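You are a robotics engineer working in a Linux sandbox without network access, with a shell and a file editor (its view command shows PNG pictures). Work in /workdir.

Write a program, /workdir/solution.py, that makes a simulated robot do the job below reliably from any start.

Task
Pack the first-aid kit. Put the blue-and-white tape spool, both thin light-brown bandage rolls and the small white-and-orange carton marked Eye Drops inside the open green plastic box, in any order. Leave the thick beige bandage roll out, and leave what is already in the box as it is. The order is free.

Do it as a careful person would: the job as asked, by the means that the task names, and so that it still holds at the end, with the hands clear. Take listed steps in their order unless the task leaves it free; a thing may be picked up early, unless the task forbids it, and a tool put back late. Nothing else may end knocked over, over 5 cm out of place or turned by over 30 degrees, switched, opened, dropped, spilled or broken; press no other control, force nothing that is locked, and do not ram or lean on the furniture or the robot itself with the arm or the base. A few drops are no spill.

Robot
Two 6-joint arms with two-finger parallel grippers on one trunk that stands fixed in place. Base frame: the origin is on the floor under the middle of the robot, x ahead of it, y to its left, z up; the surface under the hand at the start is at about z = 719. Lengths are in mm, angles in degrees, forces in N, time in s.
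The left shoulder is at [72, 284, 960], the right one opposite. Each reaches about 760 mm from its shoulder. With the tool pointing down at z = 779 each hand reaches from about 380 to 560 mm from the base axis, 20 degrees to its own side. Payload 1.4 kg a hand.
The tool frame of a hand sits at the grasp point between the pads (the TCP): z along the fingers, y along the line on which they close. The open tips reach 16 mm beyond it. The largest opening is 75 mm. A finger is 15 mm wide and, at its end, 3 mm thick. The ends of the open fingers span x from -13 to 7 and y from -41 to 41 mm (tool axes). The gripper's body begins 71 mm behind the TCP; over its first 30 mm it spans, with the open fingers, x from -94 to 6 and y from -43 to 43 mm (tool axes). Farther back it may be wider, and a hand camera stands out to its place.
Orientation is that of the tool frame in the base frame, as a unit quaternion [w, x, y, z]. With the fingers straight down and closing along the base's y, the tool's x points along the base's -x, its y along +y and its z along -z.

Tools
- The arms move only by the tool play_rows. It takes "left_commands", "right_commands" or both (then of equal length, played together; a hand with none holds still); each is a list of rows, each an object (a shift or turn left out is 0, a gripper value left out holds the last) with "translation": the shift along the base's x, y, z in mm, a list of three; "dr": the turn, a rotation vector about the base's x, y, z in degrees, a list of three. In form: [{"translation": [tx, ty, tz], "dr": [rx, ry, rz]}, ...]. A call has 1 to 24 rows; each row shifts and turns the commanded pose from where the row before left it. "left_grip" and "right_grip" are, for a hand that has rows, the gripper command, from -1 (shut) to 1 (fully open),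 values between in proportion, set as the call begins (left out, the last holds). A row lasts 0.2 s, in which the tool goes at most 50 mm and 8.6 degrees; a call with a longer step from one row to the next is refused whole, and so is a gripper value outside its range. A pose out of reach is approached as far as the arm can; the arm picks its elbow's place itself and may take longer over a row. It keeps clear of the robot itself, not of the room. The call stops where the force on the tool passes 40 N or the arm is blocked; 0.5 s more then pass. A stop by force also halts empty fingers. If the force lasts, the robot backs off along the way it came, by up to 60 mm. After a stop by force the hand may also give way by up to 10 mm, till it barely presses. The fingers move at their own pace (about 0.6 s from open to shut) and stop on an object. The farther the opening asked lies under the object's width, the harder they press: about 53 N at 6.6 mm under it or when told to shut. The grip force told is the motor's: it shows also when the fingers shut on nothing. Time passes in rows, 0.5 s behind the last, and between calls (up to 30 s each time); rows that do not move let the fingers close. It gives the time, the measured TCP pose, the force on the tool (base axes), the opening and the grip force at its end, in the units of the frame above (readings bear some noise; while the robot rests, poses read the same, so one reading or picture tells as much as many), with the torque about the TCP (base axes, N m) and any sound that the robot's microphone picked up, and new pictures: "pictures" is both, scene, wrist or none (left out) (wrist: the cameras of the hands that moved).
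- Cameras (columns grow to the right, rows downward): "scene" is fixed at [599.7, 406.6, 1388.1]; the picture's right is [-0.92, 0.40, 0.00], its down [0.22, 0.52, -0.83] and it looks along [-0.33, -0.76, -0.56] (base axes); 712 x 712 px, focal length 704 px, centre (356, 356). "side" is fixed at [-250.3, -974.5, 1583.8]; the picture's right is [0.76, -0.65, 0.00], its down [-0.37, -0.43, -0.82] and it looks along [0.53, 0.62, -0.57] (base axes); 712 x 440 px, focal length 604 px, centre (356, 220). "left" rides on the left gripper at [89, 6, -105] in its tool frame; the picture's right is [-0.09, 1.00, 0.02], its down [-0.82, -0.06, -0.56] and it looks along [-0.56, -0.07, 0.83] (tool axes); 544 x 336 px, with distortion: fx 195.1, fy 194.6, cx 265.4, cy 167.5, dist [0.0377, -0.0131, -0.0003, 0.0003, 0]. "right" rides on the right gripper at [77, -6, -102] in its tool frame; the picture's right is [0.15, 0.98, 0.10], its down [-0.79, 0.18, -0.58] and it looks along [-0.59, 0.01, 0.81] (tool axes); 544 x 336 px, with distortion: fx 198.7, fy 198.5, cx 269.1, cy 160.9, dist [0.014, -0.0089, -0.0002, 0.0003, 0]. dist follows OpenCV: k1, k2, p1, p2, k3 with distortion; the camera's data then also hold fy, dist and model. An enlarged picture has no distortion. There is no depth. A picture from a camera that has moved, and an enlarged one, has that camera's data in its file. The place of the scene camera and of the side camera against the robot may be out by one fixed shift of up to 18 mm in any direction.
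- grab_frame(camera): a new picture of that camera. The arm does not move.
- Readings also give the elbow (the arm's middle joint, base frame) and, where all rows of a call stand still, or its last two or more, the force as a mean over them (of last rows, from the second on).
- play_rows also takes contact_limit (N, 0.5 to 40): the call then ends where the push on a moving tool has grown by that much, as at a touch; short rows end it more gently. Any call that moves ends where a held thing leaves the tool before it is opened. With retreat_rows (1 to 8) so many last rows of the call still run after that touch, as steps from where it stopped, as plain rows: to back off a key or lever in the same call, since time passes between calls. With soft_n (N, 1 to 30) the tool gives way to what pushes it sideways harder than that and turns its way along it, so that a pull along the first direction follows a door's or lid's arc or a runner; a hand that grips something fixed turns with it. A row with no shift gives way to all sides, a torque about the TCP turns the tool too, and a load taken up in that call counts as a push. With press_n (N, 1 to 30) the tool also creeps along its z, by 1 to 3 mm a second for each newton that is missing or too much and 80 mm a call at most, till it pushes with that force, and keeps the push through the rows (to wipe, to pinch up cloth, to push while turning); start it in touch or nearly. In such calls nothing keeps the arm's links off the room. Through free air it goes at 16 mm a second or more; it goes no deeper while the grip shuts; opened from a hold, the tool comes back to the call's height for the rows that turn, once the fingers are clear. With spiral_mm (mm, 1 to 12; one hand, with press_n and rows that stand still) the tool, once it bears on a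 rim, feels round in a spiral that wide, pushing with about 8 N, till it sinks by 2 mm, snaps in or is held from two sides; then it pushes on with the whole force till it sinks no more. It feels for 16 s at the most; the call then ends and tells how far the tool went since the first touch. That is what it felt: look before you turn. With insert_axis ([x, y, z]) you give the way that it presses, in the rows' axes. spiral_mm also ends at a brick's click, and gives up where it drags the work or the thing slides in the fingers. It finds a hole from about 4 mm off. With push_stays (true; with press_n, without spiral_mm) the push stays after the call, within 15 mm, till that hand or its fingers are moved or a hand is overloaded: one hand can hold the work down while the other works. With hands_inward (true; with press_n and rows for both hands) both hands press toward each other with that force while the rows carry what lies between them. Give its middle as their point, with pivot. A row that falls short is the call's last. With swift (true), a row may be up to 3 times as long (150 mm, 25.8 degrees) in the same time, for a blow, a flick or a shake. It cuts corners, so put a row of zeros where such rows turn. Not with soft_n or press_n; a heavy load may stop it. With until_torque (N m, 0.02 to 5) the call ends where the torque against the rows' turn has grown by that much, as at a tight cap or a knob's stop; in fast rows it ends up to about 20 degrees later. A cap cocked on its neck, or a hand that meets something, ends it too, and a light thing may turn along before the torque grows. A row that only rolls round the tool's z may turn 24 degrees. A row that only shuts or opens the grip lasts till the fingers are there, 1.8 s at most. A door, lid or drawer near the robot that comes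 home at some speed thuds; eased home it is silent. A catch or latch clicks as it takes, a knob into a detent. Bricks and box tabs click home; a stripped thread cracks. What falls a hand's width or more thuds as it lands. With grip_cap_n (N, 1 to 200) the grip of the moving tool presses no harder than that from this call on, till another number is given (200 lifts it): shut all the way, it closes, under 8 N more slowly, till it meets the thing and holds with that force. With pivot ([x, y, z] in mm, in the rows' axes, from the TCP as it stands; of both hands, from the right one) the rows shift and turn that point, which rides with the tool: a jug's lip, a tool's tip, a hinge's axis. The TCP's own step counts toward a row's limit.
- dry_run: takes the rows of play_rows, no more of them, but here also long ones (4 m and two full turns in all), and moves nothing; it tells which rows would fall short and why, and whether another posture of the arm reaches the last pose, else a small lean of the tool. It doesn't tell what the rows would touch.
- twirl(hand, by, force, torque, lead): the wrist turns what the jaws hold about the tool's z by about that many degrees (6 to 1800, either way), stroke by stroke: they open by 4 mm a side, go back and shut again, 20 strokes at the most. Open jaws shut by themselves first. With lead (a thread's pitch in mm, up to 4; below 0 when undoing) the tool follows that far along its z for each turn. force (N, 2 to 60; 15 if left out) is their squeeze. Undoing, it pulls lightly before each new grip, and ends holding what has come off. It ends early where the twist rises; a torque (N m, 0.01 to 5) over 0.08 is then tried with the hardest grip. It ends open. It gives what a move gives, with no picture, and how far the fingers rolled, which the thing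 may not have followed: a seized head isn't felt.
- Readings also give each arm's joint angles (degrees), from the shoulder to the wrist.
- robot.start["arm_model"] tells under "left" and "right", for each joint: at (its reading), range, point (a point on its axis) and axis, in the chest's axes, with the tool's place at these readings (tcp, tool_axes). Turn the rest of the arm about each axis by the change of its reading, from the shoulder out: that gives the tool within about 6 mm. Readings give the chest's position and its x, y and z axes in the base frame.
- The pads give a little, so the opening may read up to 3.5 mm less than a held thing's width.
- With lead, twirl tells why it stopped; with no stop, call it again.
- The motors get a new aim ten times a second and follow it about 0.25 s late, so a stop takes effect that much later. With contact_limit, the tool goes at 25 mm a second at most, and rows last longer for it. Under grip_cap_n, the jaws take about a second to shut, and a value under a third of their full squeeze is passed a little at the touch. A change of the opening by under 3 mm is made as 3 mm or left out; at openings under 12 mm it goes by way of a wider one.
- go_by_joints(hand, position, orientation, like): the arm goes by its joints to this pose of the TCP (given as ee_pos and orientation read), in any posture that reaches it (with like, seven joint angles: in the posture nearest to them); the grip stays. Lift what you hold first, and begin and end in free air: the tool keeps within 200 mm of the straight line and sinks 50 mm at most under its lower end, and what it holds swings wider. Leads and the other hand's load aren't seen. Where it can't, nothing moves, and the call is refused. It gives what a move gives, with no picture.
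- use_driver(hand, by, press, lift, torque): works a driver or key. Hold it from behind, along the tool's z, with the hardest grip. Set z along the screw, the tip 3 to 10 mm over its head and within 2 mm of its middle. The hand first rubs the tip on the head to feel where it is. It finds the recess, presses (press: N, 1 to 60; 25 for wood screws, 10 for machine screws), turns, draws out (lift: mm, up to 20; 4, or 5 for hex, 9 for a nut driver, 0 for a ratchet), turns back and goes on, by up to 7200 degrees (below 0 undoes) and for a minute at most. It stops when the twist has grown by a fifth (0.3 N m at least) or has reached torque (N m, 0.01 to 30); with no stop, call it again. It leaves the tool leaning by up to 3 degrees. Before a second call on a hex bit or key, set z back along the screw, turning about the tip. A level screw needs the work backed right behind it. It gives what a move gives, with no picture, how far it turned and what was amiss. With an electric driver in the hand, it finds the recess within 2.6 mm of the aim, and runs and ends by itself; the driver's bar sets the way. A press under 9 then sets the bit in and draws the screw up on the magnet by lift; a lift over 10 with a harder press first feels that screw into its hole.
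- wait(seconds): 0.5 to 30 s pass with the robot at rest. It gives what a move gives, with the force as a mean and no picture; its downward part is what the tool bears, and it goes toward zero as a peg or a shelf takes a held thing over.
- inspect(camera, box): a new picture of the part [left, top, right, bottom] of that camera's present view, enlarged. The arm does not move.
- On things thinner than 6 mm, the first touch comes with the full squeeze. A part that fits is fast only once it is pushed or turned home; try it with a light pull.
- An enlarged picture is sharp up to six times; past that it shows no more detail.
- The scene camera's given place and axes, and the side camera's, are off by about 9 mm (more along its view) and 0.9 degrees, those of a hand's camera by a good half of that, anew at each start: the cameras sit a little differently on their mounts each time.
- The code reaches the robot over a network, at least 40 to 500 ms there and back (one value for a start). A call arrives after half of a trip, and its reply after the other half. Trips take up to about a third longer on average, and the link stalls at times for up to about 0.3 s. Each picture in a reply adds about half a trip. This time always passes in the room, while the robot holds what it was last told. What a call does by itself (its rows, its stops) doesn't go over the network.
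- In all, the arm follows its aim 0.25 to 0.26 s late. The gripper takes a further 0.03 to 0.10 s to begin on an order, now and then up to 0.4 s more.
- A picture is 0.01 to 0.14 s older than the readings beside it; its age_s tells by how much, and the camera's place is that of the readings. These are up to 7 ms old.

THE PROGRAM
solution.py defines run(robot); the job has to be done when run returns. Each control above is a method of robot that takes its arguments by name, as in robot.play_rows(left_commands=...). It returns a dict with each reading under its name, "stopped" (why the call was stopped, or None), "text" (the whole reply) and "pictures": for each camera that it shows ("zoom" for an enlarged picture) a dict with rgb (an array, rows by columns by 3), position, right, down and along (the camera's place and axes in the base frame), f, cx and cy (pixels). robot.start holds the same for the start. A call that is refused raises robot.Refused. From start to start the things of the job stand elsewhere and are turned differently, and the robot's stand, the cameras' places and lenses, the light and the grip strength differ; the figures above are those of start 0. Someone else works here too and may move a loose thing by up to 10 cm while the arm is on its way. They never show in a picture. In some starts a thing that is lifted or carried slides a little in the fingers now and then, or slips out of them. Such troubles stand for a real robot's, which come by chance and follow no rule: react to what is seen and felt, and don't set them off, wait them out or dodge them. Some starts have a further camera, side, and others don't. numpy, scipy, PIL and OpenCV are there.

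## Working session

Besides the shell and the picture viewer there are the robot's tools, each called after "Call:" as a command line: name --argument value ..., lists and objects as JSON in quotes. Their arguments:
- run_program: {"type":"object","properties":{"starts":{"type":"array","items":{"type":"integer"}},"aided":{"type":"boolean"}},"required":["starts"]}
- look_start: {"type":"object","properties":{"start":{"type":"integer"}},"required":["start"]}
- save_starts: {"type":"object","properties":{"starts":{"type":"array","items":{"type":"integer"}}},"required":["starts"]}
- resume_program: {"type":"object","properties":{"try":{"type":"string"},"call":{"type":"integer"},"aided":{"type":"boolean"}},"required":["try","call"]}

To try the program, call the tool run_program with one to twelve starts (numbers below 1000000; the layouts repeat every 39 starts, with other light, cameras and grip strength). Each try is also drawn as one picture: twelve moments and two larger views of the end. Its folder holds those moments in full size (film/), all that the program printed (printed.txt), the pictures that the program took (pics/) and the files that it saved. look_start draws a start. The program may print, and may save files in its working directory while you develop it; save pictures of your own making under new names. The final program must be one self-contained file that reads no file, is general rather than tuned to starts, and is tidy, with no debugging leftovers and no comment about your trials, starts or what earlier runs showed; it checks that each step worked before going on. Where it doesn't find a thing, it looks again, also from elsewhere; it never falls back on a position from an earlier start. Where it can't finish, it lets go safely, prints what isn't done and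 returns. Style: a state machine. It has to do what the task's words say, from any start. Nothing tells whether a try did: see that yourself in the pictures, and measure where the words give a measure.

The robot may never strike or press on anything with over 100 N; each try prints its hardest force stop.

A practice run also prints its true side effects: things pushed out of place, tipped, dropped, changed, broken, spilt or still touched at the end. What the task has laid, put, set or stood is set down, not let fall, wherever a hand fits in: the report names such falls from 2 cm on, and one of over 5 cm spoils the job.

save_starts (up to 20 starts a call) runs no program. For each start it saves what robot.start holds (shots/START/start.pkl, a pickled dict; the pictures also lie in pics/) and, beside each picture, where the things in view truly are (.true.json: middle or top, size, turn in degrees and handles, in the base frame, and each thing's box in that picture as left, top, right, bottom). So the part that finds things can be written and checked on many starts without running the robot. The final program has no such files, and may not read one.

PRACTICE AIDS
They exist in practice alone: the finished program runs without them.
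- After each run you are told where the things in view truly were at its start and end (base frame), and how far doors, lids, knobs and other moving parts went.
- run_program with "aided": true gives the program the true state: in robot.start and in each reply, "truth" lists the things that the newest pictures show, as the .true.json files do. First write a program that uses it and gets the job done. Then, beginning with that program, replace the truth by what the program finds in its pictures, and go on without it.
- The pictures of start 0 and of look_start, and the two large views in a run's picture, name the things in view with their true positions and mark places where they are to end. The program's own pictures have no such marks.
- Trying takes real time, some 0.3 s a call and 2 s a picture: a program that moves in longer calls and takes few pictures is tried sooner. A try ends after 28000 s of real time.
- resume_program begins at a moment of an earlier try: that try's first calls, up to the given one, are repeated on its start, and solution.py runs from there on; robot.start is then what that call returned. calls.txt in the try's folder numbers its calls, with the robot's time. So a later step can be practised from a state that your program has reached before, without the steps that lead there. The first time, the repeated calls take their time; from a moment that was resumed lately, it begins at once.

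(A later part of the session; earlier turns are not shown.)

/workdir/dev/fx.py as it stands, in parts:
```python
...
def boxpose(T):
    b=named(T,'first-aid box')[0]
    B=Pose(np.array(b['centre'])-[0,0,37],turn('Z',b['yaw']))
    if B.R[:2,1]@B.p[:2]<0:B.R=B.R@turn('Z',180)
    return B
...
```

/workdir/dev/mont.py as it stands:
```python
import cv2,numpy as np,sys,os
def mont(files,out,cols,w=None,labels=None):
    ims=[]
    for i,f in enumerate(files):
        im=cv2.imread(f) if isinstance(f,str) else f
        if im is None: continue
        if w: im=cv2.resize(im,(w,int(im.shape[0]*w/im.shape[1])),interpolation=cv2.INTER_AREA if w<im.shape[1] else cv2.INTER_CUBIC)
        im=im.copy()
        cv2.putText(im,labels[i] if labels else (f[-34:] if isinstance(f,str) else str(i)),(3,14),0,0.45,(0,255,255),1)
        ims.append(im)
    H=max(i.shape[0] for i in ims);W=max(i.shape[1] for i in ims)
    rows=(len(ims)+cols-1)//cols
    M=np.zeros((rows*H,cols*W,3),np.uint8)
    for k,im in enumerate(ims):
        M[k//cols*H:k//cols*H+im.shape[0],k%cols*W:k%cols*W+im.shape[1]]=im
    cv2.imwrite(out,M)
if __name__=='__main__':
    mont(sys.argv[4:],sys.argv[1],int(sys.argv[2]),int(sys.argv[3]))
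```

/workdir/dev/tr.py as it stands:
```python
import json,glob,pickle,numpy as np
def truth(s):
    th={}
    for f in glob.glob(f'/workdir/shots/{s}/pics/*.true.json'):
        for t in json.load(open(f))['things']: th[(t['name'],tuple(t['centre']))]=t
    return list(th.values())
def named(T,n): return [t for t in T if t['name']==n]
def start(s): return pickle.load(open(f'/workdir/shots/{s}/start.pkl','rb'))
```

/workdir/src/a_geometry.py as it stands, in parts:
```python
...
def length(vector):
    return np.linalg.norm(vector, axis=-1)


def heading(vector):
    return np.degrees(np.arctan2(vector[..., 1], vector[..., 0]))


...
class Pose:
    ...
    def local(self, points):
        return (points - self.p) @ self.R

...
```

```bash
cd /workdir && cat src/f_job.py src/z_debug.py; cat dev/build.sh dev/ed.py
```

```text
# ---------------------------------------------------------------- the job

NOMINAL_TABLE = np.array([450.0, 0, 719])
ORBITS = ((8, 0), (0, -12), (-8, 0))
MOST_TRIES = 10     # attempts and searches for one thing
MOST_STEPS = 300


class State(Enum):
    SURVEY = auto()
    SEEK_BOX = auto()
    SWEEP = auto()
    SCAN_BOX = auto()
    CHOOSE = auto()
    APPROACH = auto()
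    AIM = auto()
    DRAG = auto()
    GRASP = auto()
    CARRY = auto()
    CHECK_BOX = auto()
    SET_DOWN = auto()
    PUT_BACK = auto()
    FINISH = auto()


class Packing:
    """The state machine. Each state is the method of the same name, which returns the next state."""

    def __init__(self, robot):
        self.robot = robot
        self.arm, self.idle = Arm(robot, "right"), Arm(robot, "left")
        self.box = None             # level pose of the box
        self.contents = None
        self.viewpoints = []        # tool poses from which the box is scanned where it now stands
        self.room = {}              # stance -> its resting places in the box, and the cost of each pitch of the fingers
        self.leads = []             # things seen outside the box, still to be looked at closely
        self.missing = {kind: kind.count for kind in KINDS}
        self.tries = dict.fromkeys(KINDS, 0)
        self.searches = 0           # surveys and sweeps since a thing was last packed
        self.visits = Counter()     # how often each state was entered since a thing was last chosen
        self.thing = None           # the chosen thing
        self.neighbours = []
        self.hold = None
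        self.carried = False        # whether it has been lifted, and so may be in the box
        self.target = None          # the tool pose in which it is set down, in box axes
        self.goal = None            # the same pose in the base frame

    def run(self):
        state = State.SURVEY
        for _ in range(MOST_STEPS):
            if state is State.FINISH:
                break
            self.visits[state] += 1
            state = getattr(self, state.name.lower())()
        self.finish()

    # ---- helpers

    def over(self, tool):
        """The tool pose, raised or lowered to where a held thing clears the box."""
        raised = Pose(np.r_[tool.p[:2], self.box.p[2] + CARRY_HEIGHT], tool.R)
        return self.arm.within_reach(raised, LONGEST_STRETCH - 3)

    def travel(self, goal):
        """Rise clear of the box, then go to the goal; by way of the start pose if the direct way is barred."""
        arm = self.arm
        under = self.box.p[2] + CARRY_HEIGHT - arm.aim.p[2]
        if under > 15 and not arm.lift(under):
            return False
        return arm.move(goal) or (arm.move(arm.home) and arm.move(goal))

    def holding(self):
        return self.carried and self.arm.shut and self.arm.opening > 0.5 * self.thing.stance.size[1]

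    def let_go(self):
        self.arm.ease_off()
        self.arm.open(self.thing.stance.size[1] + 10)

    def relocate(self, box):
        self.box, self.viewpoints = box, []

    def add_lead(self, thing):
        for lead in self.leads:
            if lead.kind is thing.kind and length(lead.pose.p - thing.pose.p) < 30:
                lead.score = max(lead.score, thing.score) + 0.1
                return
        self.leads.append(thing)

    def try_again(self):
        self.tries[self.thing.kind] += 1
        self.add_lead(self.thing)
        return State.CHOOSE

    def room_for(self, stance):
        if stance not in self.room:
            places = self.contents.resting_places(stance)
            costs = [plan_set_down(self.arm, self.box, self.contents, stance, places, grip_pose(pitch), [0])[1]
                     for pitch in PITCHES]
            tipping = 0.05 * (PITCHES[:, None] - PITCHES) ** 2
            self.room[stance] = places, np.minimum((costs + tipping).min(1), 300)
            self.note("pitch costs", np.round(costs))  #DBG
        return self.room[stance]

    def plan(self):
        """Choose how to take hold of the thing, keeping near the last choice; tell whether there is a way."""
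        like = self.hold and self.hold.tool
        holds = [plan_drag(self.arm, self.box, self.thing, self.neighbours, like)]
        holds += [plan_grasp(self.arm, self.box, way, self.neighbours, like, self.room_for(way.stance)[1])
                  for way in self.thing.ways()]
        self.hold = min(filter(None, holds), key=lambda hold: hold.cost, default=None)
        if self.hold:
            self.thing = self.hold.thing
        self.note("grasp", self.hold and ([h and round(h.cost) for h in holds], self.thing.stance.size[1], 180 - to_rotvec(self.hold.grip.R)[1].round() % 360 if self.hold.grip else self.hold.drag, self.hold.tool.p, self.arm.posture(self.hold.tool)[1:5].round()))  #DBG
        return self.hold is not None

    # ---- states

    def survey(self):
        """Find the box and the things with the fixed cameras; after the first time, with the arm out of the way."""
        pictures = {name: picture for name, picture in self.robot.start["pictures"].items()
                    if name in ("scene", "side")}
        if self.box:
            self.travel(self.arm.home)
            pictures = {name: self.robot.grab_frame(camera=name)["pictures"][name] for name in pictures}
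        views = [View(picture) for picture in pictures.values()]
        finds = [find_box(view, NOMINAL_TABLE, 700, [30, 30, 1, 1, 1, 10]) for view in views]
        box, support = max(finds, key=lambda found: found[1])
        if support > BOX_SURE and not (self.viewpoints and length(box.p - self.box.p) < 70):
            self.relocate(box.level())
        if not self.box:
            return State.SEEK_BOX
        self.leads = []
        for view, (box, support) in zip(views, finds):
            box = box.level() if support > BOX_SURE else self.box
            balance_on_table(view, box)
            for kind in KINDS:
                for thing in loose_things(view, box, kind, box.carry(np.array([0, -170.0, 0])), 450, 1):
                    thing.pose = thing.pose.shifted(self.box.p - box.p)
                    self.add_lead(thing)
        if self.viewpoints:
            return State.CHOOSE
        self.idle.move(plan_parking(self.idle, self.box))
        return State.SCAN_BOX

    def seek_box(self):
        """Look for the box with the hand camera."""
        for pose in plan_sweep(self.arm, None):
            self.arm.move(pose)
            box, support = find_box(self.arm.look(), NOMINAL_TABLE, 700, [30, 30, 10, 4, 4, 10])
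            if support > BOX_SURE:
                self.relocate(box.level())
                return State.SURVEY
        return State.FINISH

    def sweep(self):
        """Look for the missing things with the hand camera."""
        self.leads = [lead for lead in self.leads if lead.score > SURE]
        for pose in plan_sweep(self.arm, self.box):
            self.travel(pose)
            view = balance_on_table(self.arm.look(), self.box)
            for kind in filter(self.missing.get, KINDS):
                for thing in loose_things(view, self.box, kind, pose.carry(np.array([-60.0, 0, 0])), 260, 4):
                    self.add_lead(thing)
        return State.CHOOSE

    def scan_box(self):
        """Measure the box and its contents with the hand camera, and see whether the carried thing has joined them."""
        arm, sightings = self.arm, []
        if self.visits[State.SCAN_BOX] > 6:
            return State.FINISH
        self.viewpoints = self.viewpoints or plan_views(arm, self.box, ORBITS)
        for pose in self.viewpoints:
            self.travel(pose)
            arm.open(FULL_OPENING)
            view = arm.look()
            box, support = find_box(view, self.box.p, 200, [30, 30, 10, 4, 4, 10])
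            self.note("scan", support, box and (box.p, to_rotvec(box.R @ self.box.R.T)))  #DBG
            if support > BOX_SURE and length(box.p - self.box.p) > 40:
                self.relocate(box.level())
                return State.SCAN_BOX
            if support > BOX_SURE:
                sightings.append((view, box))
                tool = arm.read
        if len(sightings) < 2:
            self.viewpoints = []
            return State.SURVEY
        axes = Rotation.from_matrix([box.R for _, box in sightings]).mean().as_matrix()
        sightings = [(view, fit_box(view, Pose(box.p, axes), [20, 20, 20, 0.1, 0.1, 0.3], (8, 4, 4))[0])
                     for view, box in sightings]
        box = arm.level_by(sightings[-1][1], tool)
        if not self.contents:
            self.contents = Contents(sightings)
            for lead in self.leads:
                lead.pose = lead.pose.shifted(box.p - self.box.p)
        self.box, self.room = box, {}
        gain = self.contents.update(sightings)
        self.note("gain", gain)  #DBG
        if self.carried:
            self.carried = False
            if gain < 0.25 * self.thing.stance.size[:2].prod():
                return self.try_again()
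            self.missing[self.thing.kind] = max(self.missing[self.thing.kind] - 1, 0)
            self.tries[self.thing.kind] = self.searches = 0
        return State.CHOOSE

    def choose(self):
        """Pick the next lead, or search for one. When all is packed, one more survey shows if anything is left."""
        doubtful = LIKELY if self.searches else SURE
        leads = [lead for lead in self.leads if lead.score > (doubtful if self.missing[lead.kind] else SURE + 0.15)]
        kinds = [kind for kind in KINDS
                 if self.tries[kind] < MOST_TRIES and (self.missing[kind] or any(lead.kind is kind for lead in leads))]
        if not kinds:
            self.searches += 1
            return State.SURVEY if self.searches == 1 else State.FINISH
        kind = min(kinds, key=lambda kind: self.tries[kind] // 4)
        leads = [lead for lead in leads if lead.kind is kind]
        if not leads:
            self.tries[kind] += 2
            self.searches += 1
            return State.SURVEY if self.searches % 2 else State.SWEEP
        self.thing = max(leads, key=lambda lead: lead.score)
        self.leads.remove(self.thing)
        self.visits.clear()
        self.neighbours, self.hold = [], None
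        return State.APPROACH

    def approach(self):
        """Hover over the thing and find it with the hand camera, till the hand is over the place where it is."""
        if self.visits[State.APPROACH] > 6 or not self.plan():
            return State.CHOOSE
        above, old = self.over(self.hold.tool), self.thing
        arrived = self.travel(above)
        self.arm.open(FULL_OPENING)
        view = balance_on_table(self.arm.look(), self.box)
        finds = [thing for kind in KINDS for thing in loose_things(view, self.box, kind, old.pose.p, 140, 4)]
        self.note("finds", [(t.kind.name[0], round(t.score, 2), t.pose.p, heading(t.pose.R[:, 0]).round()) for t in finds if t.kind is old.kind])  #DBG
        finds = [thing for thing in finds if thing.score > SURE]
        alike = [thing for thing in finds if thing.kind is old.kind]
        if not alike:
            return State.CHOOSE
        self.thing = max(alike, key=lambda thing: thing.score - length(thing.pose.p - old.pose.p) / 400)
        self.neighbours = [thing for thing in finds if length((thing.pose.p - self.thing.pose.p)[:2]) > 24]
        if not self.plan():
            return State.CHOOSE
        return State.AIM if arrived and above.near(self.over(self.hold.tool), 20, 15) else State.APPROACH

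    def aim(self):
        """Look once more from just over the thing, to see that it is still there, and exactly where."""
        arm, thing, planned = self.arm, self.thing, self.hold.tool
        if not arm.hover(planned, thing.stance.size[2] + 16):
            return self.try_again()
        pose, support = refine(balance_on_table(arm.look(), self.box), thing)
        self.note("refine", support, thing.pose.local(pose.p), to_rotvec(thing.pose.R.T @ pose.R))  #DBG
        if support > 0.45 and length(pose.p - thing.pose.p) < 12:
            thing.pose = pose
        elif self.visits[State.AIM] == 1:
            return State.APPROACH
        if not self.plan() or not self.hold.tool.near(planned, 25, 20):
            return State.APPROACH
        return State.GRASP if self.hold.grip else State.DRAG

    def drag(self):
        """Lay the shut fingertips on a thing that is too far off to be gripped, and draw it nearer."""
        arm, tool = self.arm, self.hold.tool
        arm.open(0)
        if arm.trim(tool) and arm.lower(tool, 10, 9):
            arm.lower(tool, -10, 4)
            self.note("at drag", arm.read.p - tool.p)  #DBG
            arm.look()  #DBG
            arm.move(arm.leaned(arm.aim, 1).shifted(self.hold.drag), step=3)
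            arm.look()  #DBG
        return self.try_again()

    def grasp(self):
        """Lower the open fingers round the thing and shut them; their opening tells whether they hold it."""
        arm, thing, tool = self.arm, self.thing, self.hold.tool
        arm.open(approach_opening(thing.stance))
        if arm.trim(tool):
            arm.lower(tool, 0, 9)
        self.note("at grasp", arm.read.p - tool.p)  #DBG
        if length(arm.read.p - tool.p) > 9:
            return self.try_again()
        arm.close(thing.kind.squeeze)
        if abs(arm.opening + 2 - thing.stance.size[1]) > 6:
            arm.open(max(approach_opening(thing.stance), arm.opening + 12))
            return self.try_again()
        self.carried = True
        self.leads = [lead for lead in self.leads if length(lead.pose.p - thing.pose.p) > 25]
        return State.CARRY

    def carry(self):
        """Take the thing over its place in the box, and measure from there where the box is."""
        arm, stance, grip = self.arm, self.thing.stance, self.hold.grip
        places, _ = self.room_for(stance)
        self.target, _ = plan_set_down(arm, self.box, self.contents, stance, places, grip, span(30, 6))
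        if self.target is None or self.visits[State.CARRY] > 5:
            return State.PUT_BACK
        self.note("set down", _, (self.target @ grip.inverse()).p, Rotation.from_matrix((self.target @ grip.inverse()).R).as_euler("ZXY", True).round(), self.arm.posture(self.box @ self.target)[1:5].round())  #DBG
        arrived = self.travel(self.over(self.box @ self.target))
        if not self.holding():
            return State.SCAN_BOX
        if not arrived:
            return State.CARRY
        view = arm.look()
        view.hide((arm.pose @ grip.inverse()).carry(1.2 * stance.body()))
        box, support = refit_box(view, self.box)
        self.note("refit", support, box.p - self.box.p, to_rotvec(box.R @ self.box.R.T))  #DBG
        if support < 2 * BOX_SURE and not self.visits[State.CHECK_BOX]:
            return State.CHECK_BOX
        if support < BOX_SURE:
            box = self.box
        way = self.target.p - box.local(arm.read.p)
        self.goal = Pose(arm.read.p + box.level().R @ way, box.R @ self.target.R)
        return State.SET_DOWN

    def check_box(self):
        """Draw back to where the whole box shows, and see whether it has been moved."""
        for pose in plan_views(self.arm, self.box, [(0, 0)]):
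            self.travel(pose)
            box, support = find_box(self.arm.look(), self.box.p, 200, [30, 30, 4, 1, 1, 10])
            if support > BOX_SURE and not box.near(self.box, 15, 6):
                self.relocate(box.level())
        return State.CARRY

    def set_down(self):
        """Lower the thing till something bears it, and let go if that is about where it was meant to rest."""
        arm, goal = self.arm, self.goal
        if arm.hover(goal, self.box.p[2] + BOX_HEIGHT + 42 - goal.p[2]) and arm.lower(goal, 10, 12):
            arm.lower(goal, -35, 5)
        self.note("touch", arm.slack, arm.read.p - goal.p)  #DBG
        arm.look()  #DBG
        if not self.holding():
            return State.SCAN_BOX
        reached = self.target.shifted((arm.read.p - goal.p) @ self.box.R)
        if reached.p[2] > self.target.p[2] + 22:
            places, costs = self.room_for(self.thing.stance)[0]
            costs += 30 * ramp(length(places.p - self.target.p), 50, 20)
            return State.CARRY
        self.contents.record(self.thing.stance, reached @ self.hold.grip.inverse())
        self.let_go()
        return State.SCAN_BOX

    def put_back(self):
        """Set a thing that can't be packed down where it was taken from."""
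        tool = self.hold.tool
        self.travel(self.over(tool))
        self.arm.hover(tool, 50)
        self.arm.lower(tool, -20, 5)
        self.let_go()
        return State.SCAN_BOX

    def finish(self):
        """Clear the hand, and tell what is not done."""
        if self.holding():
            self.put_back()
        if self.box:
            self.travel(self.arm.home)
        else:
            print("The green box was not found.")
        for kind in filter(self.missing.get, KINDS):
            print(f"Not packed: {self.missing[kind]} x {kind.name}")


def run(robot):
    Packing(robot).run()
import pickle, time, traceback
np.set_printoptions(precision=1, suppress=True, linewidth=250, floatmode='fixed', legacy='1.25')
LOG = []
def say(*a):
    print(*[round(float(x), 2) if isinstance(x, (float, np.floating)) else x for x in a], file=open('log.txt', 'a'))
Packing.note = lambda self, *a: say('   #', *a)
class Spy:
    def __init__(s, r): s.r = r; s.start = r.start; s.Refused = r.Refused; s.job = None; s.n = 0; s.state = ''
    def __getattr__(s, name):
        def call(**kw):
            r = getattr(s.r, name)(**kw); s.n += 1; j = s.job
            if name == 'play_rows':
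                h = 'left' if 'left_commands' in kw else 'right'; a = j.arm if j.arm.side == h else j.idle
                extra = [l for l in r['text'].split('\n') if l and not l.startswith(('left_', 'right_', 't:', 'chest', 'truth', 'left joints', 'right joints', 'stopped in'))]
                say(f"  {s.n} {h[0]} t={r['t']} n={len(kw[h+'_commands'])} p={np.array(r[h+'_ee_pos'])} lag={a.aim.p-r[h+'_ee_pos']} F={np.array(r[h+'_ft_force'])} o={r[h+'_opening']} g={r[h+'_gripper_force']}",
                    *[f'{k}={v:.2f}' for k, v in kw.items() if 'commands' not in k], ('STOP ' + str(r['stopped'])) if r['stopped'] else '', ' | '.join(extra)[:400])
                LOG.append(dict(n=s.n, state=s.state, side=h, q=r[h+'_joint angles'], aim=(a.aim.p, a.aim.R), p=r[h+'_ee_pos'], F=r[h+'_ft_force']))
            for cam, pic in (r.get('pictures') or {}).items():
                say(f'  {s.n} picture {cam}')
                P = lambda x: None if x is None else (x.p.copy(), x.R.copy())
                LOG.append(dict(n=s.n, state=s.state, cam=cam, pic=pic, truth=r.get('truth'), eye=P(j.arm.eye), mount=P(j.arm.mount), lean=j.arm.lean.copy(), open=j.arm.opening,
                                box=P(j.box), kind=j.thing and j.thing.kind.name, stance=j.thing and j.thing.stance.size, thing=j.thing and P(j.thing.pose), grip=P(j.hold and j.hold.grip)))
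            return r
        return call
def _wrap(name):
    f = getattr(Packing, name, None)
    def g(self):
        self.robot.state = name; t = time.process_time(); say('==', name, self.thing.kind.name if self.thing else '')
        r = f(self)
        if name == 'scan_box' and self.contents: say('   # lean', self.arm.lean, 'box', self.box.p); LOG.append(dict(n=self.robot.n, state='map', H=self.contents.heights, G=self.contents.ground))
        if name == 'survey': say('   # leads', [(t.kind.name[:4], round(t.score, 2), t.pose.p) for t in self.leads])
        say('   cpu', time.process_time() - t)
        return r
    setattr(Packing, name, g)
for _s in State: _wrap(_s.name.lower())
def run(robot):
    spy = Spy(robot); spy.job = Packing(spy)
    try: spy.job.run()
    except Exception: say(traceback.format_exc()); print(traceback.format_exc()[-600:])
    pickle.dump(dict(log=LOG, start={k: v for k, v in robot.start.items()}), open('log.pkl', 'wb'))
#!/bin/bash
cd /workdir
python - "$1" <<'PY'
import glob,sys
dbg=sys.argv[1]=='debug'
s='\n\n\n'.join(open(f).read().strip('\n') for f in sorted(glob.glob('src/[a-z]_*.py' if dbg else 'src/[a-y]_*.py')))+'\n'
if not dbg: s=''.join(l for l in s.splitlines(True) if '#DBG' not in l)
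compile(s,'solution.py','exec');open('solution.py','w').write(s);print(s.count('\n'),'lines')
PY
def sub(f,*pairs):
    p='/workdir/src/'+f;s=open(p).read()
    for a,b in zip(pairs[::2],pairs[1::2]):
        if isinstance(a,tuple):
            i=s.index(a[0]);j=s.index(a[1],i+1) if a[1] else len(s);s=s[:i]+b+s[j:]
        else:
            assert s.count(a)==1,(s.count(a),a);s=s.replace(a,b)
    open(p,'w').write(s)
```

```bash
cd /workdir/dev && cat lib.py e8.py e24.py res.py fx.py when.py brief.sh show.py; ls ../runs | tail -20
```

```text
import glob,sys
sys.path.insert(0,'/workdir/dev')
for _f in sorted(glob.glob('/workdir/src/[a-y]_*.py')): exec(compile(open(_f).read(),_f,'exec'))
from tr import *
from mont import mont
import time,pickle
np.set_printoptions(precision=1,suppress=True,linewidth=200,floatmode='fixed',sign=' ')
TN={'bandage roll':'bandage roll','eye-drop carton':'eye drop carton','tape spool':'tape spool'}
def draw(v,things,scale=1,box=None):
    im=cv2.resize(np.clip(v.rgb[...,::-1]*(110/np.median(v.rgb)),0,255).astype(np.uint8),None,fx=scale,fy=scale)
    for t in things:
        P=v.outline(t.pose.carry(t.stance.marked),40)[0];U=((v.project(P)+.5)*scale).astype(int)
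        for u in U: cv2.circle(im,tuple(u),0,(0,255,255),-1)
        cv2.putText(im,f'{t.kind.name[0]}{t.score:.2f}',tuple(U.max(0)),0,.4,(0,255,0),1)
    if box is not None:
        for u in ((v.project(v.outline(box.carry(LIP),120)[0])+.5)*scale).astype(int): cv2.circle(im,tuple(u),0,(255,0,255),-1)
    return im
def load(run):
    D=pickle.load(open(f'/workdir/runs/{run}/log.pkl','rb'));return D['log'],D['start']
def wview(e):
    """View of a logged wrist picture as the program saw it, and the tool pose"""
    v=View(e['pic']);A=Arm.__new__(Arm);A.side=e['cam'];A.base=np.array([60.,-300 if e['cam']=='right' else 300,960]);A.lean=e['lean'];A.eye=Pose(*e['eye']);A.opening=e['open']
    A.read=v.camera@Pose(*e['mount']).inverse();return A.mounted(v,A.pose),A.pose
KN={k.name:k for k in KINDS}
def grey(a): return cv2.cvtColor(np.clip(a*255,0,255).astype(np.uint8),8)
# offline planner check with a logged height map; places the four things in turn
from lib import *
from e15 import cm
G=[e for e in load('010_start13')[0] if 'H' in e][0]['H'];ims=[]
for s in map(int,sys.argv[1:]):
    C=Contents.__new__(Contents);C.measure=lambda s:G;C.changed=lambda a,b:G<-1;C.__init__(None)
    T=truth(s);b=named(T,'first-aid box')[0];J=Packing(type('R',(),dict(start=start(s))));J.note=lambda *a:0
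    J.box=Pose(np.r_[b['centre'][:2],b['foot_top_z'][0]],turn('Z',b['yaw']));J.contents=C;print(s,end=': ');t0=time.time()
    for k in KINDS:
        for t in named(T,TN[k.name]):
            yaw=t['yaw'] if 'yaw' in t else heading(max(np.diff(t['corners'],axis=0)[:2],key=length))
            J.thing=Thing(k,k.stances[0],Pose(np.array(t['centre']),turn('Z',yaw)));J.hold=None;J.neighbours=[];J.room={}
            if not J.plan(): print(k.name,'NO GRASP',end=' | ');continue
            if not J.hold.grip: print('DRAG',round(J.hold.cost),J.hold.drag,J.arm.posture(J.hold.tool),end=' | ');continue
            S=J.thing.stance;tool,c2=plan_set_down(J.arm,J.box,C,S,J.room_for(S)[0],J.hold.grip,span(30,6))
            if not tool: print('NO PLACE',end=' | ');continue
            o=tool@J.hold.grip.inverse();C.record(S,o);C.update(None);e=Rotation.from_matrix(o.R).as_euler('ZXY',True)
            print(f"{k.name[0]}{S.size[1]:.0f} p{180-to_rotvec(J.hold.grip.R)[1]%360:.0f} c{J.hold.cost-.6*S.size[1]-c2:.0f}+{c2:.0f} l{e[1]:.0f} t{e[2]:.0f}",end=' | ')
    print(f'{time.time()-t0:.0f}s');ims.append(cm(C.heights,(198,122)))
mont(ims,'/workdir/view/a.png',5,None,sys.argv[1:])
from lib import *
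from fx import boxpose
pc=np.array([100,67,64,49,45,39,42,36,20,10,4,2,3,8,14,22,30,40,50,60.])
for s in map(int,sys.argv[1:]):
  arm=Arm(type('R',(),dict(start=start(s))),'right');box=boxpose(truth(s));print(s,box.local(np.array(named(truth(s),'tape spool')[0]['centre'])));box.p+=[5,0,0]
  for v in range(-10,-100,-20):
    print(v,end=': ')
    for u in range(-170,-109,15):
        t=Thing(SPOOL,SPOOL.stances[0],Pose(box.carry(np.array([u,v,13.])),np.eye(3)));h=plan_grasp(arm,box,t,[],None,pc)
        if h:
            m,rad=arm.spheres(55);l=box.local(h.tool.carry(m));ob=(block_distance(np.maximum(np.stack([beyond_wall(l)+50,l[...,2]],-1),0),[55,BOX_HEIGHT])-rad).min()
        print(f"{h.cost:3.0f}(p{180-to_rotvec(h.grip.R)[1]%360:.0f} l{np.degrees(np.arcsin(h.tool.R[2,1])):3.0f} b{ob:2.0f})" if h else '       --        ',end=' ')
    print()
# res.py RUNNO : final places of the four things in box axes, from the logged truth
from lib import *
import os,re
for d in sorted(glob.glob(f'/workdir/runs/{sys.argv[1]}_*'),key=lambda d:int(d.split('start')[1])):
    txt=open(d+'/log.txt').read();st=re.findall(r'^== (\w+)',txt,re.M)
    print(os.path.basename(d),''.join(dict(survey='V',sweep='W',scan_box='B',choose=' ',approach='a',grasp='g',carry='c',set_down='s',put_back='P',aim='i',drag='D',check_box='K',seek_box='Q',finish='F').get(s,s) for s in st),'ERR' if 'Traceback' in txt else '')
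# fx.py RUNNO : what moved (from logged truth), in box axes
from lib import *
import os
def boxpose(T):
    b=named(T,'first-aid box')[0]
    B=Pose(np.array(b['centre'])-[0,0,37],turn('Z',b['yaw']))
    if B.R[:2,1]@B.p[:2]<0:B.R=B.R@turn('Z',180)
    return B
def merge(es):
    T=[]
    for e in es:
        for t in e['truth']:
            if 'centre' in t and ('yaw' in t or 'corners' in t) and not any(o['name']==t['name'] and length(np.array(o['centre'])-t['centre'])<8 for o in T): T.append(t)
    return T
def ang(t):
    if 'yaw' in t: return t['yaw'],t['tilt']
    c=np.array(t['corners']);a,b=c[1]-c[0],c[2]-c[1]
    if length(b)>length(a):a=b
    return heading(a),round(abs(np.degrees(np.arcsin(a[2]/length(a)))))
if __name__=='__main__':
  for d in sorted(glob.glob(f'/workdir/runs/{sys.argv[1]}*'),key=lambda d:(d[:18],int(d.split('start')[1]))):
    if not os.path.exists(d+'/log.pkl'):continue
    L=pickle.load(open(d+'/log.pkl','rb'));E=[e for e in [L['start']]+L['log'] if e.get('truth')]
    if not E: continue
    A=merge(E[:4]);Z=merge([e for e in E[::-1] if e.get('state') in('scan_box','survey')][:5]);B=boxpose(Z);out=[];out2=[]
    for t in Z:
        n=t['name'];c=named(A,n)
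        if not c: continue
        f=min(c,key=lambda f:length(np.array(t['centre'])-f['centre']));dp=length(np.array(t['centre'])-f['centre'])
        (y0,t0),(y1,t1)=ang(f),ang(t);dy=(y1-y0+90)%180-90
        l=B.local(np.array(t['centre'])).round().astype(int)
        if n in TN.values(): out.append(f"{n[:4]}{str(tuple(l.tolist())).replace(' ','')}y{(y1-heading(B.R[:,0]))%180:.0f}t{t1}"+('' if abs(l[0])<70 and abs(l[1])<115 else ' OUT!'))
        elif dp>2.5 or abs(dy)>4 or abs(t1-t0)>4: out2.append(f"{n}: {dp:.0f}mm y{dy:.0f} t{t1-t0}")
    print(os.path.basename(d),' '.join(sorted(out)),'|','; '.join(out2))
# when.py RUN name : when a thing moved (logged truth)
from lib import *
from fx import *
D,S=load(sys.argv[1])
for n in sys.argv[2:]:
  seen=[]
  for e in [dict(S,n=0,state='start')]+D:
    for t in named(e.get('truth') or [],n):
        c=np.r_[t['centre'],ang(t)]
        if not any(np.abs(c-o).max()<2.5 for o in seen): seen.append(c);print(n,e['n'],e['state'],e.get('kind'),c.round().astype(int))
#!/bin/bash
# brief.sh RUN [regex]
grep -E "${2:-== (appr|grasp|set_d)|STOP|touch|refit|set down|finds|# grasp|grip_cap|lean|Error}" /workdir/runs/$1/log.txt | sed -E 's/array\(//g; s/  */ /g; s/([0-9]\.[0-9])[0-9]{3,}/\1/g; s/right_//g; s/[][(),]//g' | cut -c1-${3:-150}
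# show.py RUN COLS WIDTH n... (mN = height map after call N; 'maps' = all last scan views + maps; state names allowed)
from lib import *
D=pickle.load(open(f'/workdir/runs/{sys.argv[1]}/log.pkl','rb'))['log'];ims=[];lab=[]
def bright(rgb): return np.clip(rgb[...,::-1]*max(1,105/np.percentile(rgb,60)),0,255).astype(np.uint8)
def mapim(e):
    p=[x for x in D if 'pic' in x and x['n']<=e['n']][-1];v=View(p['pic']);B=find_box(v,p['box'][0],200,[30,30,10,4,4,10])[0]
    G=B.carry(patch(73,119,.75)+22*UP);o=bright(v.sample(v.rgb,G))
    return np.vstack([o,cv2.resize(cv2.applyColorMap((e['H']*3.4).astype(np.uint8),cv2.COLORMAP_TURBO),o.shape[1::-1],interpolation=0)])
for a in sys.argv[4:]:
    for e in D:
        if 'pic' in e and (a==str(e['n']) or a==e['state']): ims.append(bright(e['pic']['rgb']));lab.append(f"{e['n']} {e['state']}")
        if 'H' in e and a in('maps',f"m{e['n']}"): ims.append(mapim(e));lab.append(f"map {e['n']}")
mont(ims,'/workdir/view/a.png',int(sys.argv[2]),int(sys.argv[3]),lab)
007_start4
007_start8
008_start13
008_start4
008_start8
009_start13
010_start13
010_start4
011_start1
011_start13
011_start15
011_start2
011_start3
011_start5
011_start6
011_start7
012_start10
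012_start15
012_start40
012_start46
```

View /workdir/start0/pics/000_scene.png

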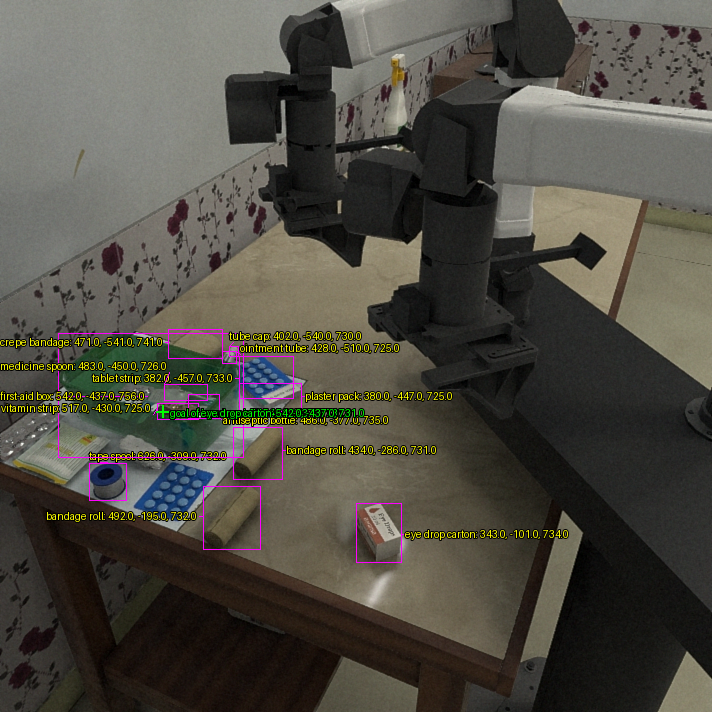

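```bash
cd /workdir/dev && python show.py 012_start10 3 420 maps && python fx.py 011 && python fx.py 012; python res.py 011; python res.py 012
```

```text
011_start1 band(16,-33,22)y35t1 band(31,58,19)y67t1 eye (-37,-2,49)y94t4 tape(-1,86,23)y138t90 | empty foil wrapper: 6mm y-4 t1
011_start2 band(26,61,19)y83t2 band(34,-11,17)y100t6 eye (0,-14,39)y8t31 tape(6,-71,40)y41t6 | vitamin strip: 6mm y3 t0; empty foil wrapper: 6mm y-19 t3
011_start3 band(14,-28,21)y49t1 band(16,69,19)y92t1 eye (-26,12,48)y91t4 tape(6,-89,40)y80t5 | 
011_start5 band(10,70,19)y133t1 band(18,-22,21)y80t1 eye (-30,10,48)y93t4 tape(5,-74,40)y142t5 | first-aid box: 4mm y0 t0; antiseptic bottle: 3mm y0 t0; medicine spoon: 3mm y0 t0; bottle cap: 3mm y0 t0; vitamin strip: 4mm y-1 t0; cut tablet strip: 3mm y0 t0; antiseptic bottle: 4mm y-1 t0; bottle cap: 4mm y-1 t0; short tablet strip: 3mm y1 t0
011_start6 band(14,71,20)y133t1 band(24,-11,22)y76t1 eye (-28,11,49)y102t4 tape(2,-90,41)y99t5 | antacid strip: 4mm y2 t0
011_start7 band(19,64,19)y83t1 band(30,-21,21)y71t5 eye (-26,25,49)y101t4 tape(7,-87,41)y165t5 | antiseptic bottle: 3mm y0 t0; bottle cap: 3mm y0 t0; medicine spoon: 2mm y0 t38; empty foil wrapper: 5mm y10 t7; antacid strip: 6mm y1 t0
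011_start13 band(10,68,19)y86t1 band(30,-7,21)y73t6 eye (-23,9,48)y96t5 tape(-2,-51,31)y81t34 | first-aid box: 7mm y2 t0; antiseptic bottle: 9mm y2 t0; bottle cap: 7mm y2 t0; medicine spoon: 9mm y-2 t16; short tablet strip: 6mm y1 t0; cut tablet strip: 6mm y2 t0; vitamin strip: 11mm y1 t0; empty foil wrapper: 13mm y9 t0; antiseptic bottle: 6mm y1 t0; antacid strip: 6mm y2 t0; bottle cap: 178mm y-88 t0
011_start15 band(14,76,18)y155t7 band(28,-11,21)y100t0 eye (-29,8,48)y103t4 tape(-160,-21,13)y177t0 OUT! | medicine spoon: 1mm y1 t5; vitamin strip: 16mm y6 t0
012_start10 band(24,60,20)y89t2 band(38,-17,18)y92t3 eye (-29,17,48)y100t4 tape(5,-71,40)y154t6 | first-aid box: 3mm y0 t0; medicine spoon: 5mm y-3 t42; short tablet strip: 3mm y0 t-5; vitamin strip: 4mm y-1 t0; empty foil wrapper: 4mm y3 t1; bottle cap: 3mm y-1 t0
012_start15 band(10,69,18)y89t1 band(15,-17,21)y90t2 eye (-30,2,48)y101t4 tape(-110,-64,13)y4t0 OUT! tape(-126,-46,13)y0t0 OUT! | first-aid box: 7mm y1 t0; antiseptic bottle: 8mm y2 t0; medicine spoon: 8mm y1 t0; bottle cap: 7mm y2 t0; short tablet strip: 7mm y2 t1; cut tablet strip: 7mm y2 t0; vitamin strip: 9mm y1 t0
012_start40 band(-38,18,45)y89t1 band(9,61,20)y95t2 eye (23,-29,25)y4t90 tape(45,74,25)y92t105 | empty foil wrapper: 5mm y1 t0
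012_start46 band(17,-17,22)y58t0 band(7,68,19)y93t1 eye (14,-62,39)y16t32 tape(-14,17,45)y82t16 | first-aid box: 4mm y0 t0; antiseptic bottle: 4mm y0 t0; bottle cap: 4mm y0 t0; medicine spoon: 4mm y0 t0; short tablet strip: 6mm y1 t1; cut tablet strip: 4mm y0 t0; vitamin strip: 5mm y-1 t0; empty foil wrapper: 4mm y-3 t2; cotton wool wad: 1mm y5 t0; antiseptic bottle: 6mm y-2 t0
011_start1 VB agcsB agcsB agcsB agcscsccsB V F 
011_start2 VB agcsB agcsB agcsB a a V agcsB V F 
011_start3 VB agcsB agcsB agcsB agcsB V F 
011_start5 VBB agcsB agcsB agcsB agcsB V F 
011_start6 VB agcsB aagcsB agcsB agcsB V F 
011_start7 VB aagcsB agcsB aagcsB agcsB V a F 
011_start13 VBB agcsB agcsB agcsB agcsB V F 
011_start15 VB agcsB agcsB agcsB a V a W a a V a W a V a W a V a W F 
012_start10 VB aaigcsB aigcsB aigcsB aaigcsB V F 
012_start15 VB aigcsB aigcsB a V a a W aiaigcsB aaiD aaaiD aaaaaaia V a a W a a V aiD aa W aaa V a a W aaa a aaaa V F 
012_start40 VB aigcsB aigcsB aigcsB aigcsB V F 
012_start46 VB aigcsB aigcsB aaigcsB aigcsB V F 
```

View /workdir/view/a.png

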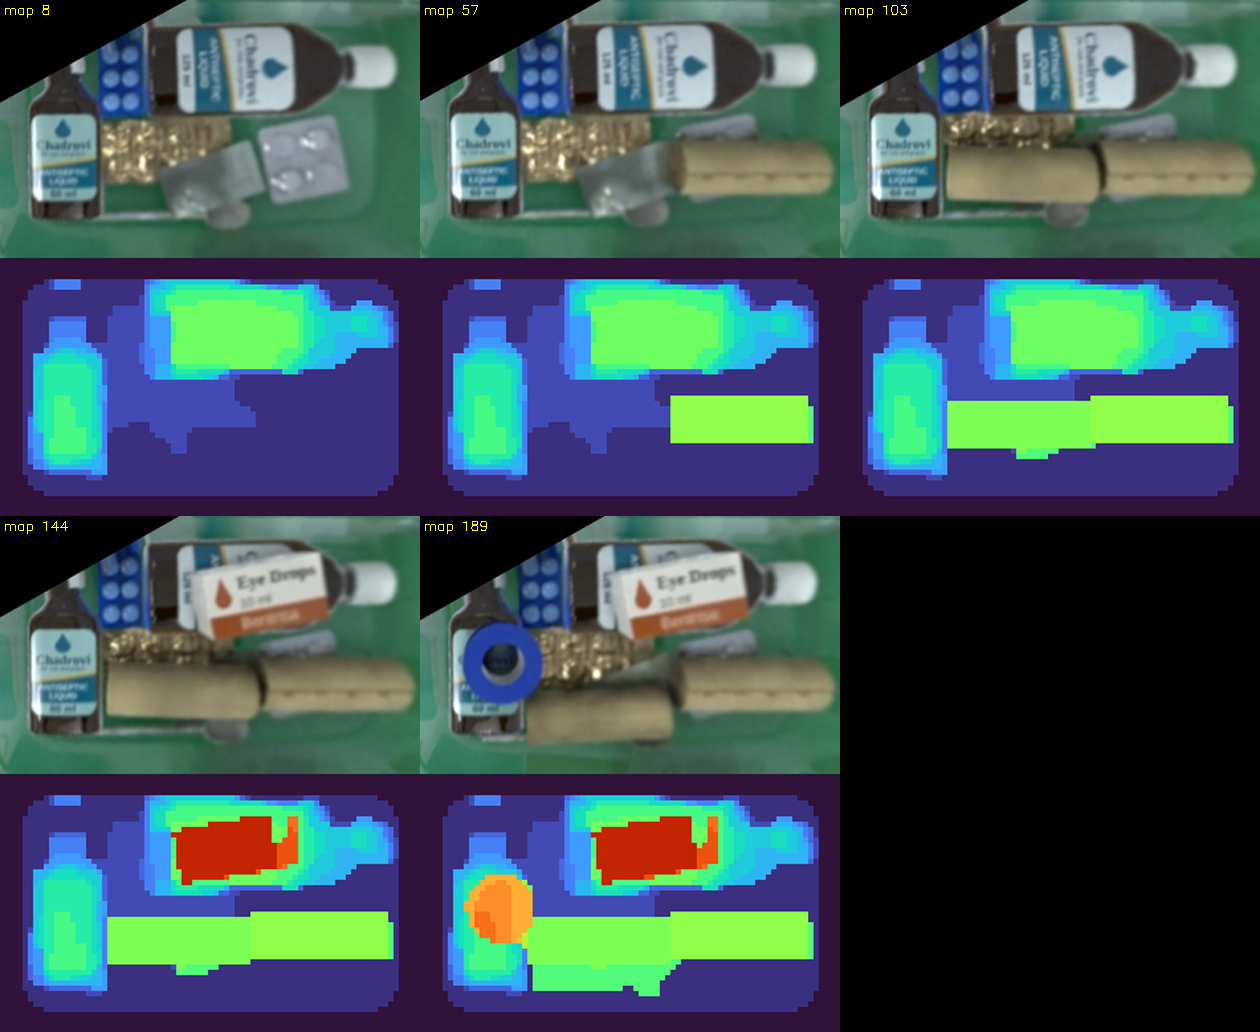

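```bash
cd /workdir/dev && cat e15.py | head -20; cat > e30.py <<'E'
from lib import *
from fx import boxpose
for s in range(20):
    T=truth(s);B=boxpose(T);p=np.array(named(T,'tape spool')[0]['centre'])
    print(s,B.p,round(heading(B.R[:,1])),'spool',p,B.local(p),'rR',length(p[:2]-[60,-300]).round(),'rL',length(p[:2]-[60,300]).round(),'rel',round(heading(B.R[:,1])-heading(B.p-[60,-300,0])),'rbox',length(B.p[:2]-[60,-300]).round(), 'spoon',B.local(np.array(named(T,'medicine spoon')[0]['centre'])) if named(T,'medicine spoon') else None)
E
python e30.py
```

```text
from e11 import *
def heights(S,wl=1,cap=.4,slope=.012,jcap=.35,bias=.0006,gp=.2,hp=0,op=3,cl=1):
    cells=patch(*BOX_HALF,CELL);levels=np.arange(CELL,BOX_HEIGHT+CELL,CELL);rows,columns=cells.shape[:2];cost=[]
    G=[(green(v)*ramp(v.yellow,-.05,.05)).astype(np.float32) for v,b in S]
    for level in levels:
        plane=lattice(*(span(1.5*c-.5,1)*CELL/3 for c in(rows,columns)),[level])[:,:,0]
        fl=[(v.sample(v.colour,b.carry(plane)),v.shows(b.carry(plane))) for v,b in S];c=0
        for (a,sa),(o,so) in zip(fl,fl[1:]+fl[:1]):
            d=a-o;d-=np.median(d[::4,::4],(0,1))
            if hp: d[...,2]-=cv2.GaussianBlur(d[...,2],(0,0),hp)
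            c+=np.where(sa&so,np.minimum(np.abs(d)@[1.5,1.5,wl],cap),cap/2)/len(fl)
        if level>CELL: c+=gp*np.mean([v.sample(g,b.carry(plane))>.3 for g,(v,b) in zip(G,S)],0)
        cost.append(c.reshape(rows,3,columns,3).mean((1,3))+bias*level)
    cost=np.dstack(cost);jump=np.minimum(slope*np.abs(levels[:,None]-levels),jcap);total=np.zeros_like(cost)
    for q in range(4):
        carried=0.
        for row,summed in zip(np.rot90(cost,q),np.rot90(total,q)):
            summed+=row+carried;carried=((row+carried)[:,None]+jump).min(-1);carried-=carried.min(-1,keepdims=True)
    h=ndimage.grey_closing(ndimage.grey_opening(ndimage.median_filter(levels[total.argmin(-1)],3),op),cl)
    return np.where(beyond_wall(cells)<0,h,0)
0 [ 542.0 -437.0  719.0] -47 spool [ 626.0 -309.0  732.0] [-148.7  -36.3   13.0] rR 566.0 rL 831.0 rel -31 rbox 501.0 spoon [ 52.0 -30.7   7.0]
1 [ 587.0 -453.0  723.0] -48 spool [ 685.0 -350.0  736.0] [-141.7  -11.0   13.0] rR 627.0 rL 902.0 rel -32 rbox 549.0 spoon [ 51.9 -30.6   7.0]
2 [ 478.0   13.0  728.0] 52 spool [ 340.0   92.0  741.0] [-157.4  -22.7   13.0] rR 482.0 rL 349.0 rel 15 rbox 522.0 spoon None
3 [ 570.0 -387.0  729.0] -45 spool [ 655.0 -240.0  742.0] [-164.0  -43.8   13.0] rR 598.0 rL 804.0 rel -35 rbox 517.0 spoon [ 51.6 -30.4   6.0]
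4 [ 643.0 -351.0  716.0] -40 spool [ 706.0 -231.0  729.0] [-132.4  -28.9   13.0] rR 650.0 rL 836.0 rel -35 rbox 585.0 spoon [ 52.7 -30.2   7.0]
5 [ 591.0 -375.0  725.0] -43 spool [ 668.0 -245.0  738.0] [-147.6  -32.3   13.0] rR 610.0 rL 817.0 rel -35 rbox 536.0 spoon [ 52.0 -30.8   6.0]
6 [ 605.0 -428.0  718.0] -48 spool [ 692.0 -308.0  731.0] [-144.9  -31.0   13.0] rR 632.0 rL 877.0 rel -35 rbox 560.0 spoon [ 52.5 -29.8   7.0]
7 [ 598.0 -379.0  716.0] -42 spool [ 662.0 -241.0  729.0] [-145.4  -44.8   13.0] rR 605.0 rL 809.0 rel -34 rbox 544.0 spoon [ 51.5 -30.3   7.0]
8 [ 649.0 -366.0  723.0] -38 spool [ 708.0 -222.0  736.0] [-149.8  -42.2   13.0] rR 653.0 rL 832.0 rel -32 rbox 593.0 spoon [ 51.8 -30.6   7.0]
9 [ 624.0 -364.0  727.0] -43 spool [ 707.0 -238.0  740.0] [-148.8  -25.2   13.0] rR 650.0 rL 841.0 rel -37 rbox 568.0 spoon [ 52.0 -30.8   7.0]
10 [ 635.0 -375.0  712.0] -42 spool [ 730.0 -243.0  725.0] [-161.7  -17.7   13.0] rR 672.0 rL 862.0 rel -35 rbox 580.0 spoon [ 52.9 -30.4   6.0]
11 [ 596.0 -405.0  716.0] -42 spool [ 675.0 -277.0  729.0] [-148.0  -26.9   13.0] rR 615.0 rL 843.0 rel -31 rbox 546.0 spoon [ 52.2 -31.1   7.0]
12 [ 633.0 -338.0  723.0] -38 spool [ 706.0 -198.0  736.0] [-155.3  -28.7   13.0] rR 654.0 rL 816.0 rel -34 rbox 574.0 spoon [ 51.8 -30.6   7.0]
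13 [ 640.0 -372.0  721.0] -45 spool [ 706.0 -255.0  734.0] [-129.4  -36.1   13.0] rR 648.0 rL 852.0 rel -38 rbox 584.0 spoon [ 53.0 -30.4   7.0]
14 [ 603.0 -435.0  718.0] -50 spool [ 709.0 -326.0  731.0] [-151.3  -15.4   13.0] rR 650.0 rL 902.0 rel -36 rbox 560.0 spoon [ 53.0 -30.1   6.0]
15 [ 659.0 -261.0  720.0] -38 spool [ 741.0 -122.0  733.0] [-160.0  -21.0   13.0] rR 704.0 rL 801.0 rel -42 rbox 600.0 spoon [ 52.6 -30.0   6.0]
16 [ 600.0 -354.0  714.0] -44 spool [ 691.0 -239.0  727.0] [-145.9  -14.4   13.0] rR 634.0 rL 830.0 rel -38 rbox 543.0 spoon [ 51.8 -30.6   6.0]
17 [ 647.0 -387.0  723.0] -42 spool [ 730.0 -250.0  736.0] [-157.3  -30.0   13.0] rR 672.0 rL 867.0 rel -34 rbox 593.0 spoon None
18 [ 617.0 -440.0  730.0] -48 spool [ 705.0 -299.0  743.0] [-159.7  -45.9   13.0] rR 645.0 rL 880.0 rel -34 rbox 574.0 spoon [ 52.5 -29.8   6.0]
19 [ 577.0 -470.0  714.0] -49 spool [ 649.0 -361.0  727.0] [-125.8  -35.0   13.0] rR 592.0 rL 885.0 rel -31 rbox 544.0 spoon [ 53.2 -30.3   6.0]
```

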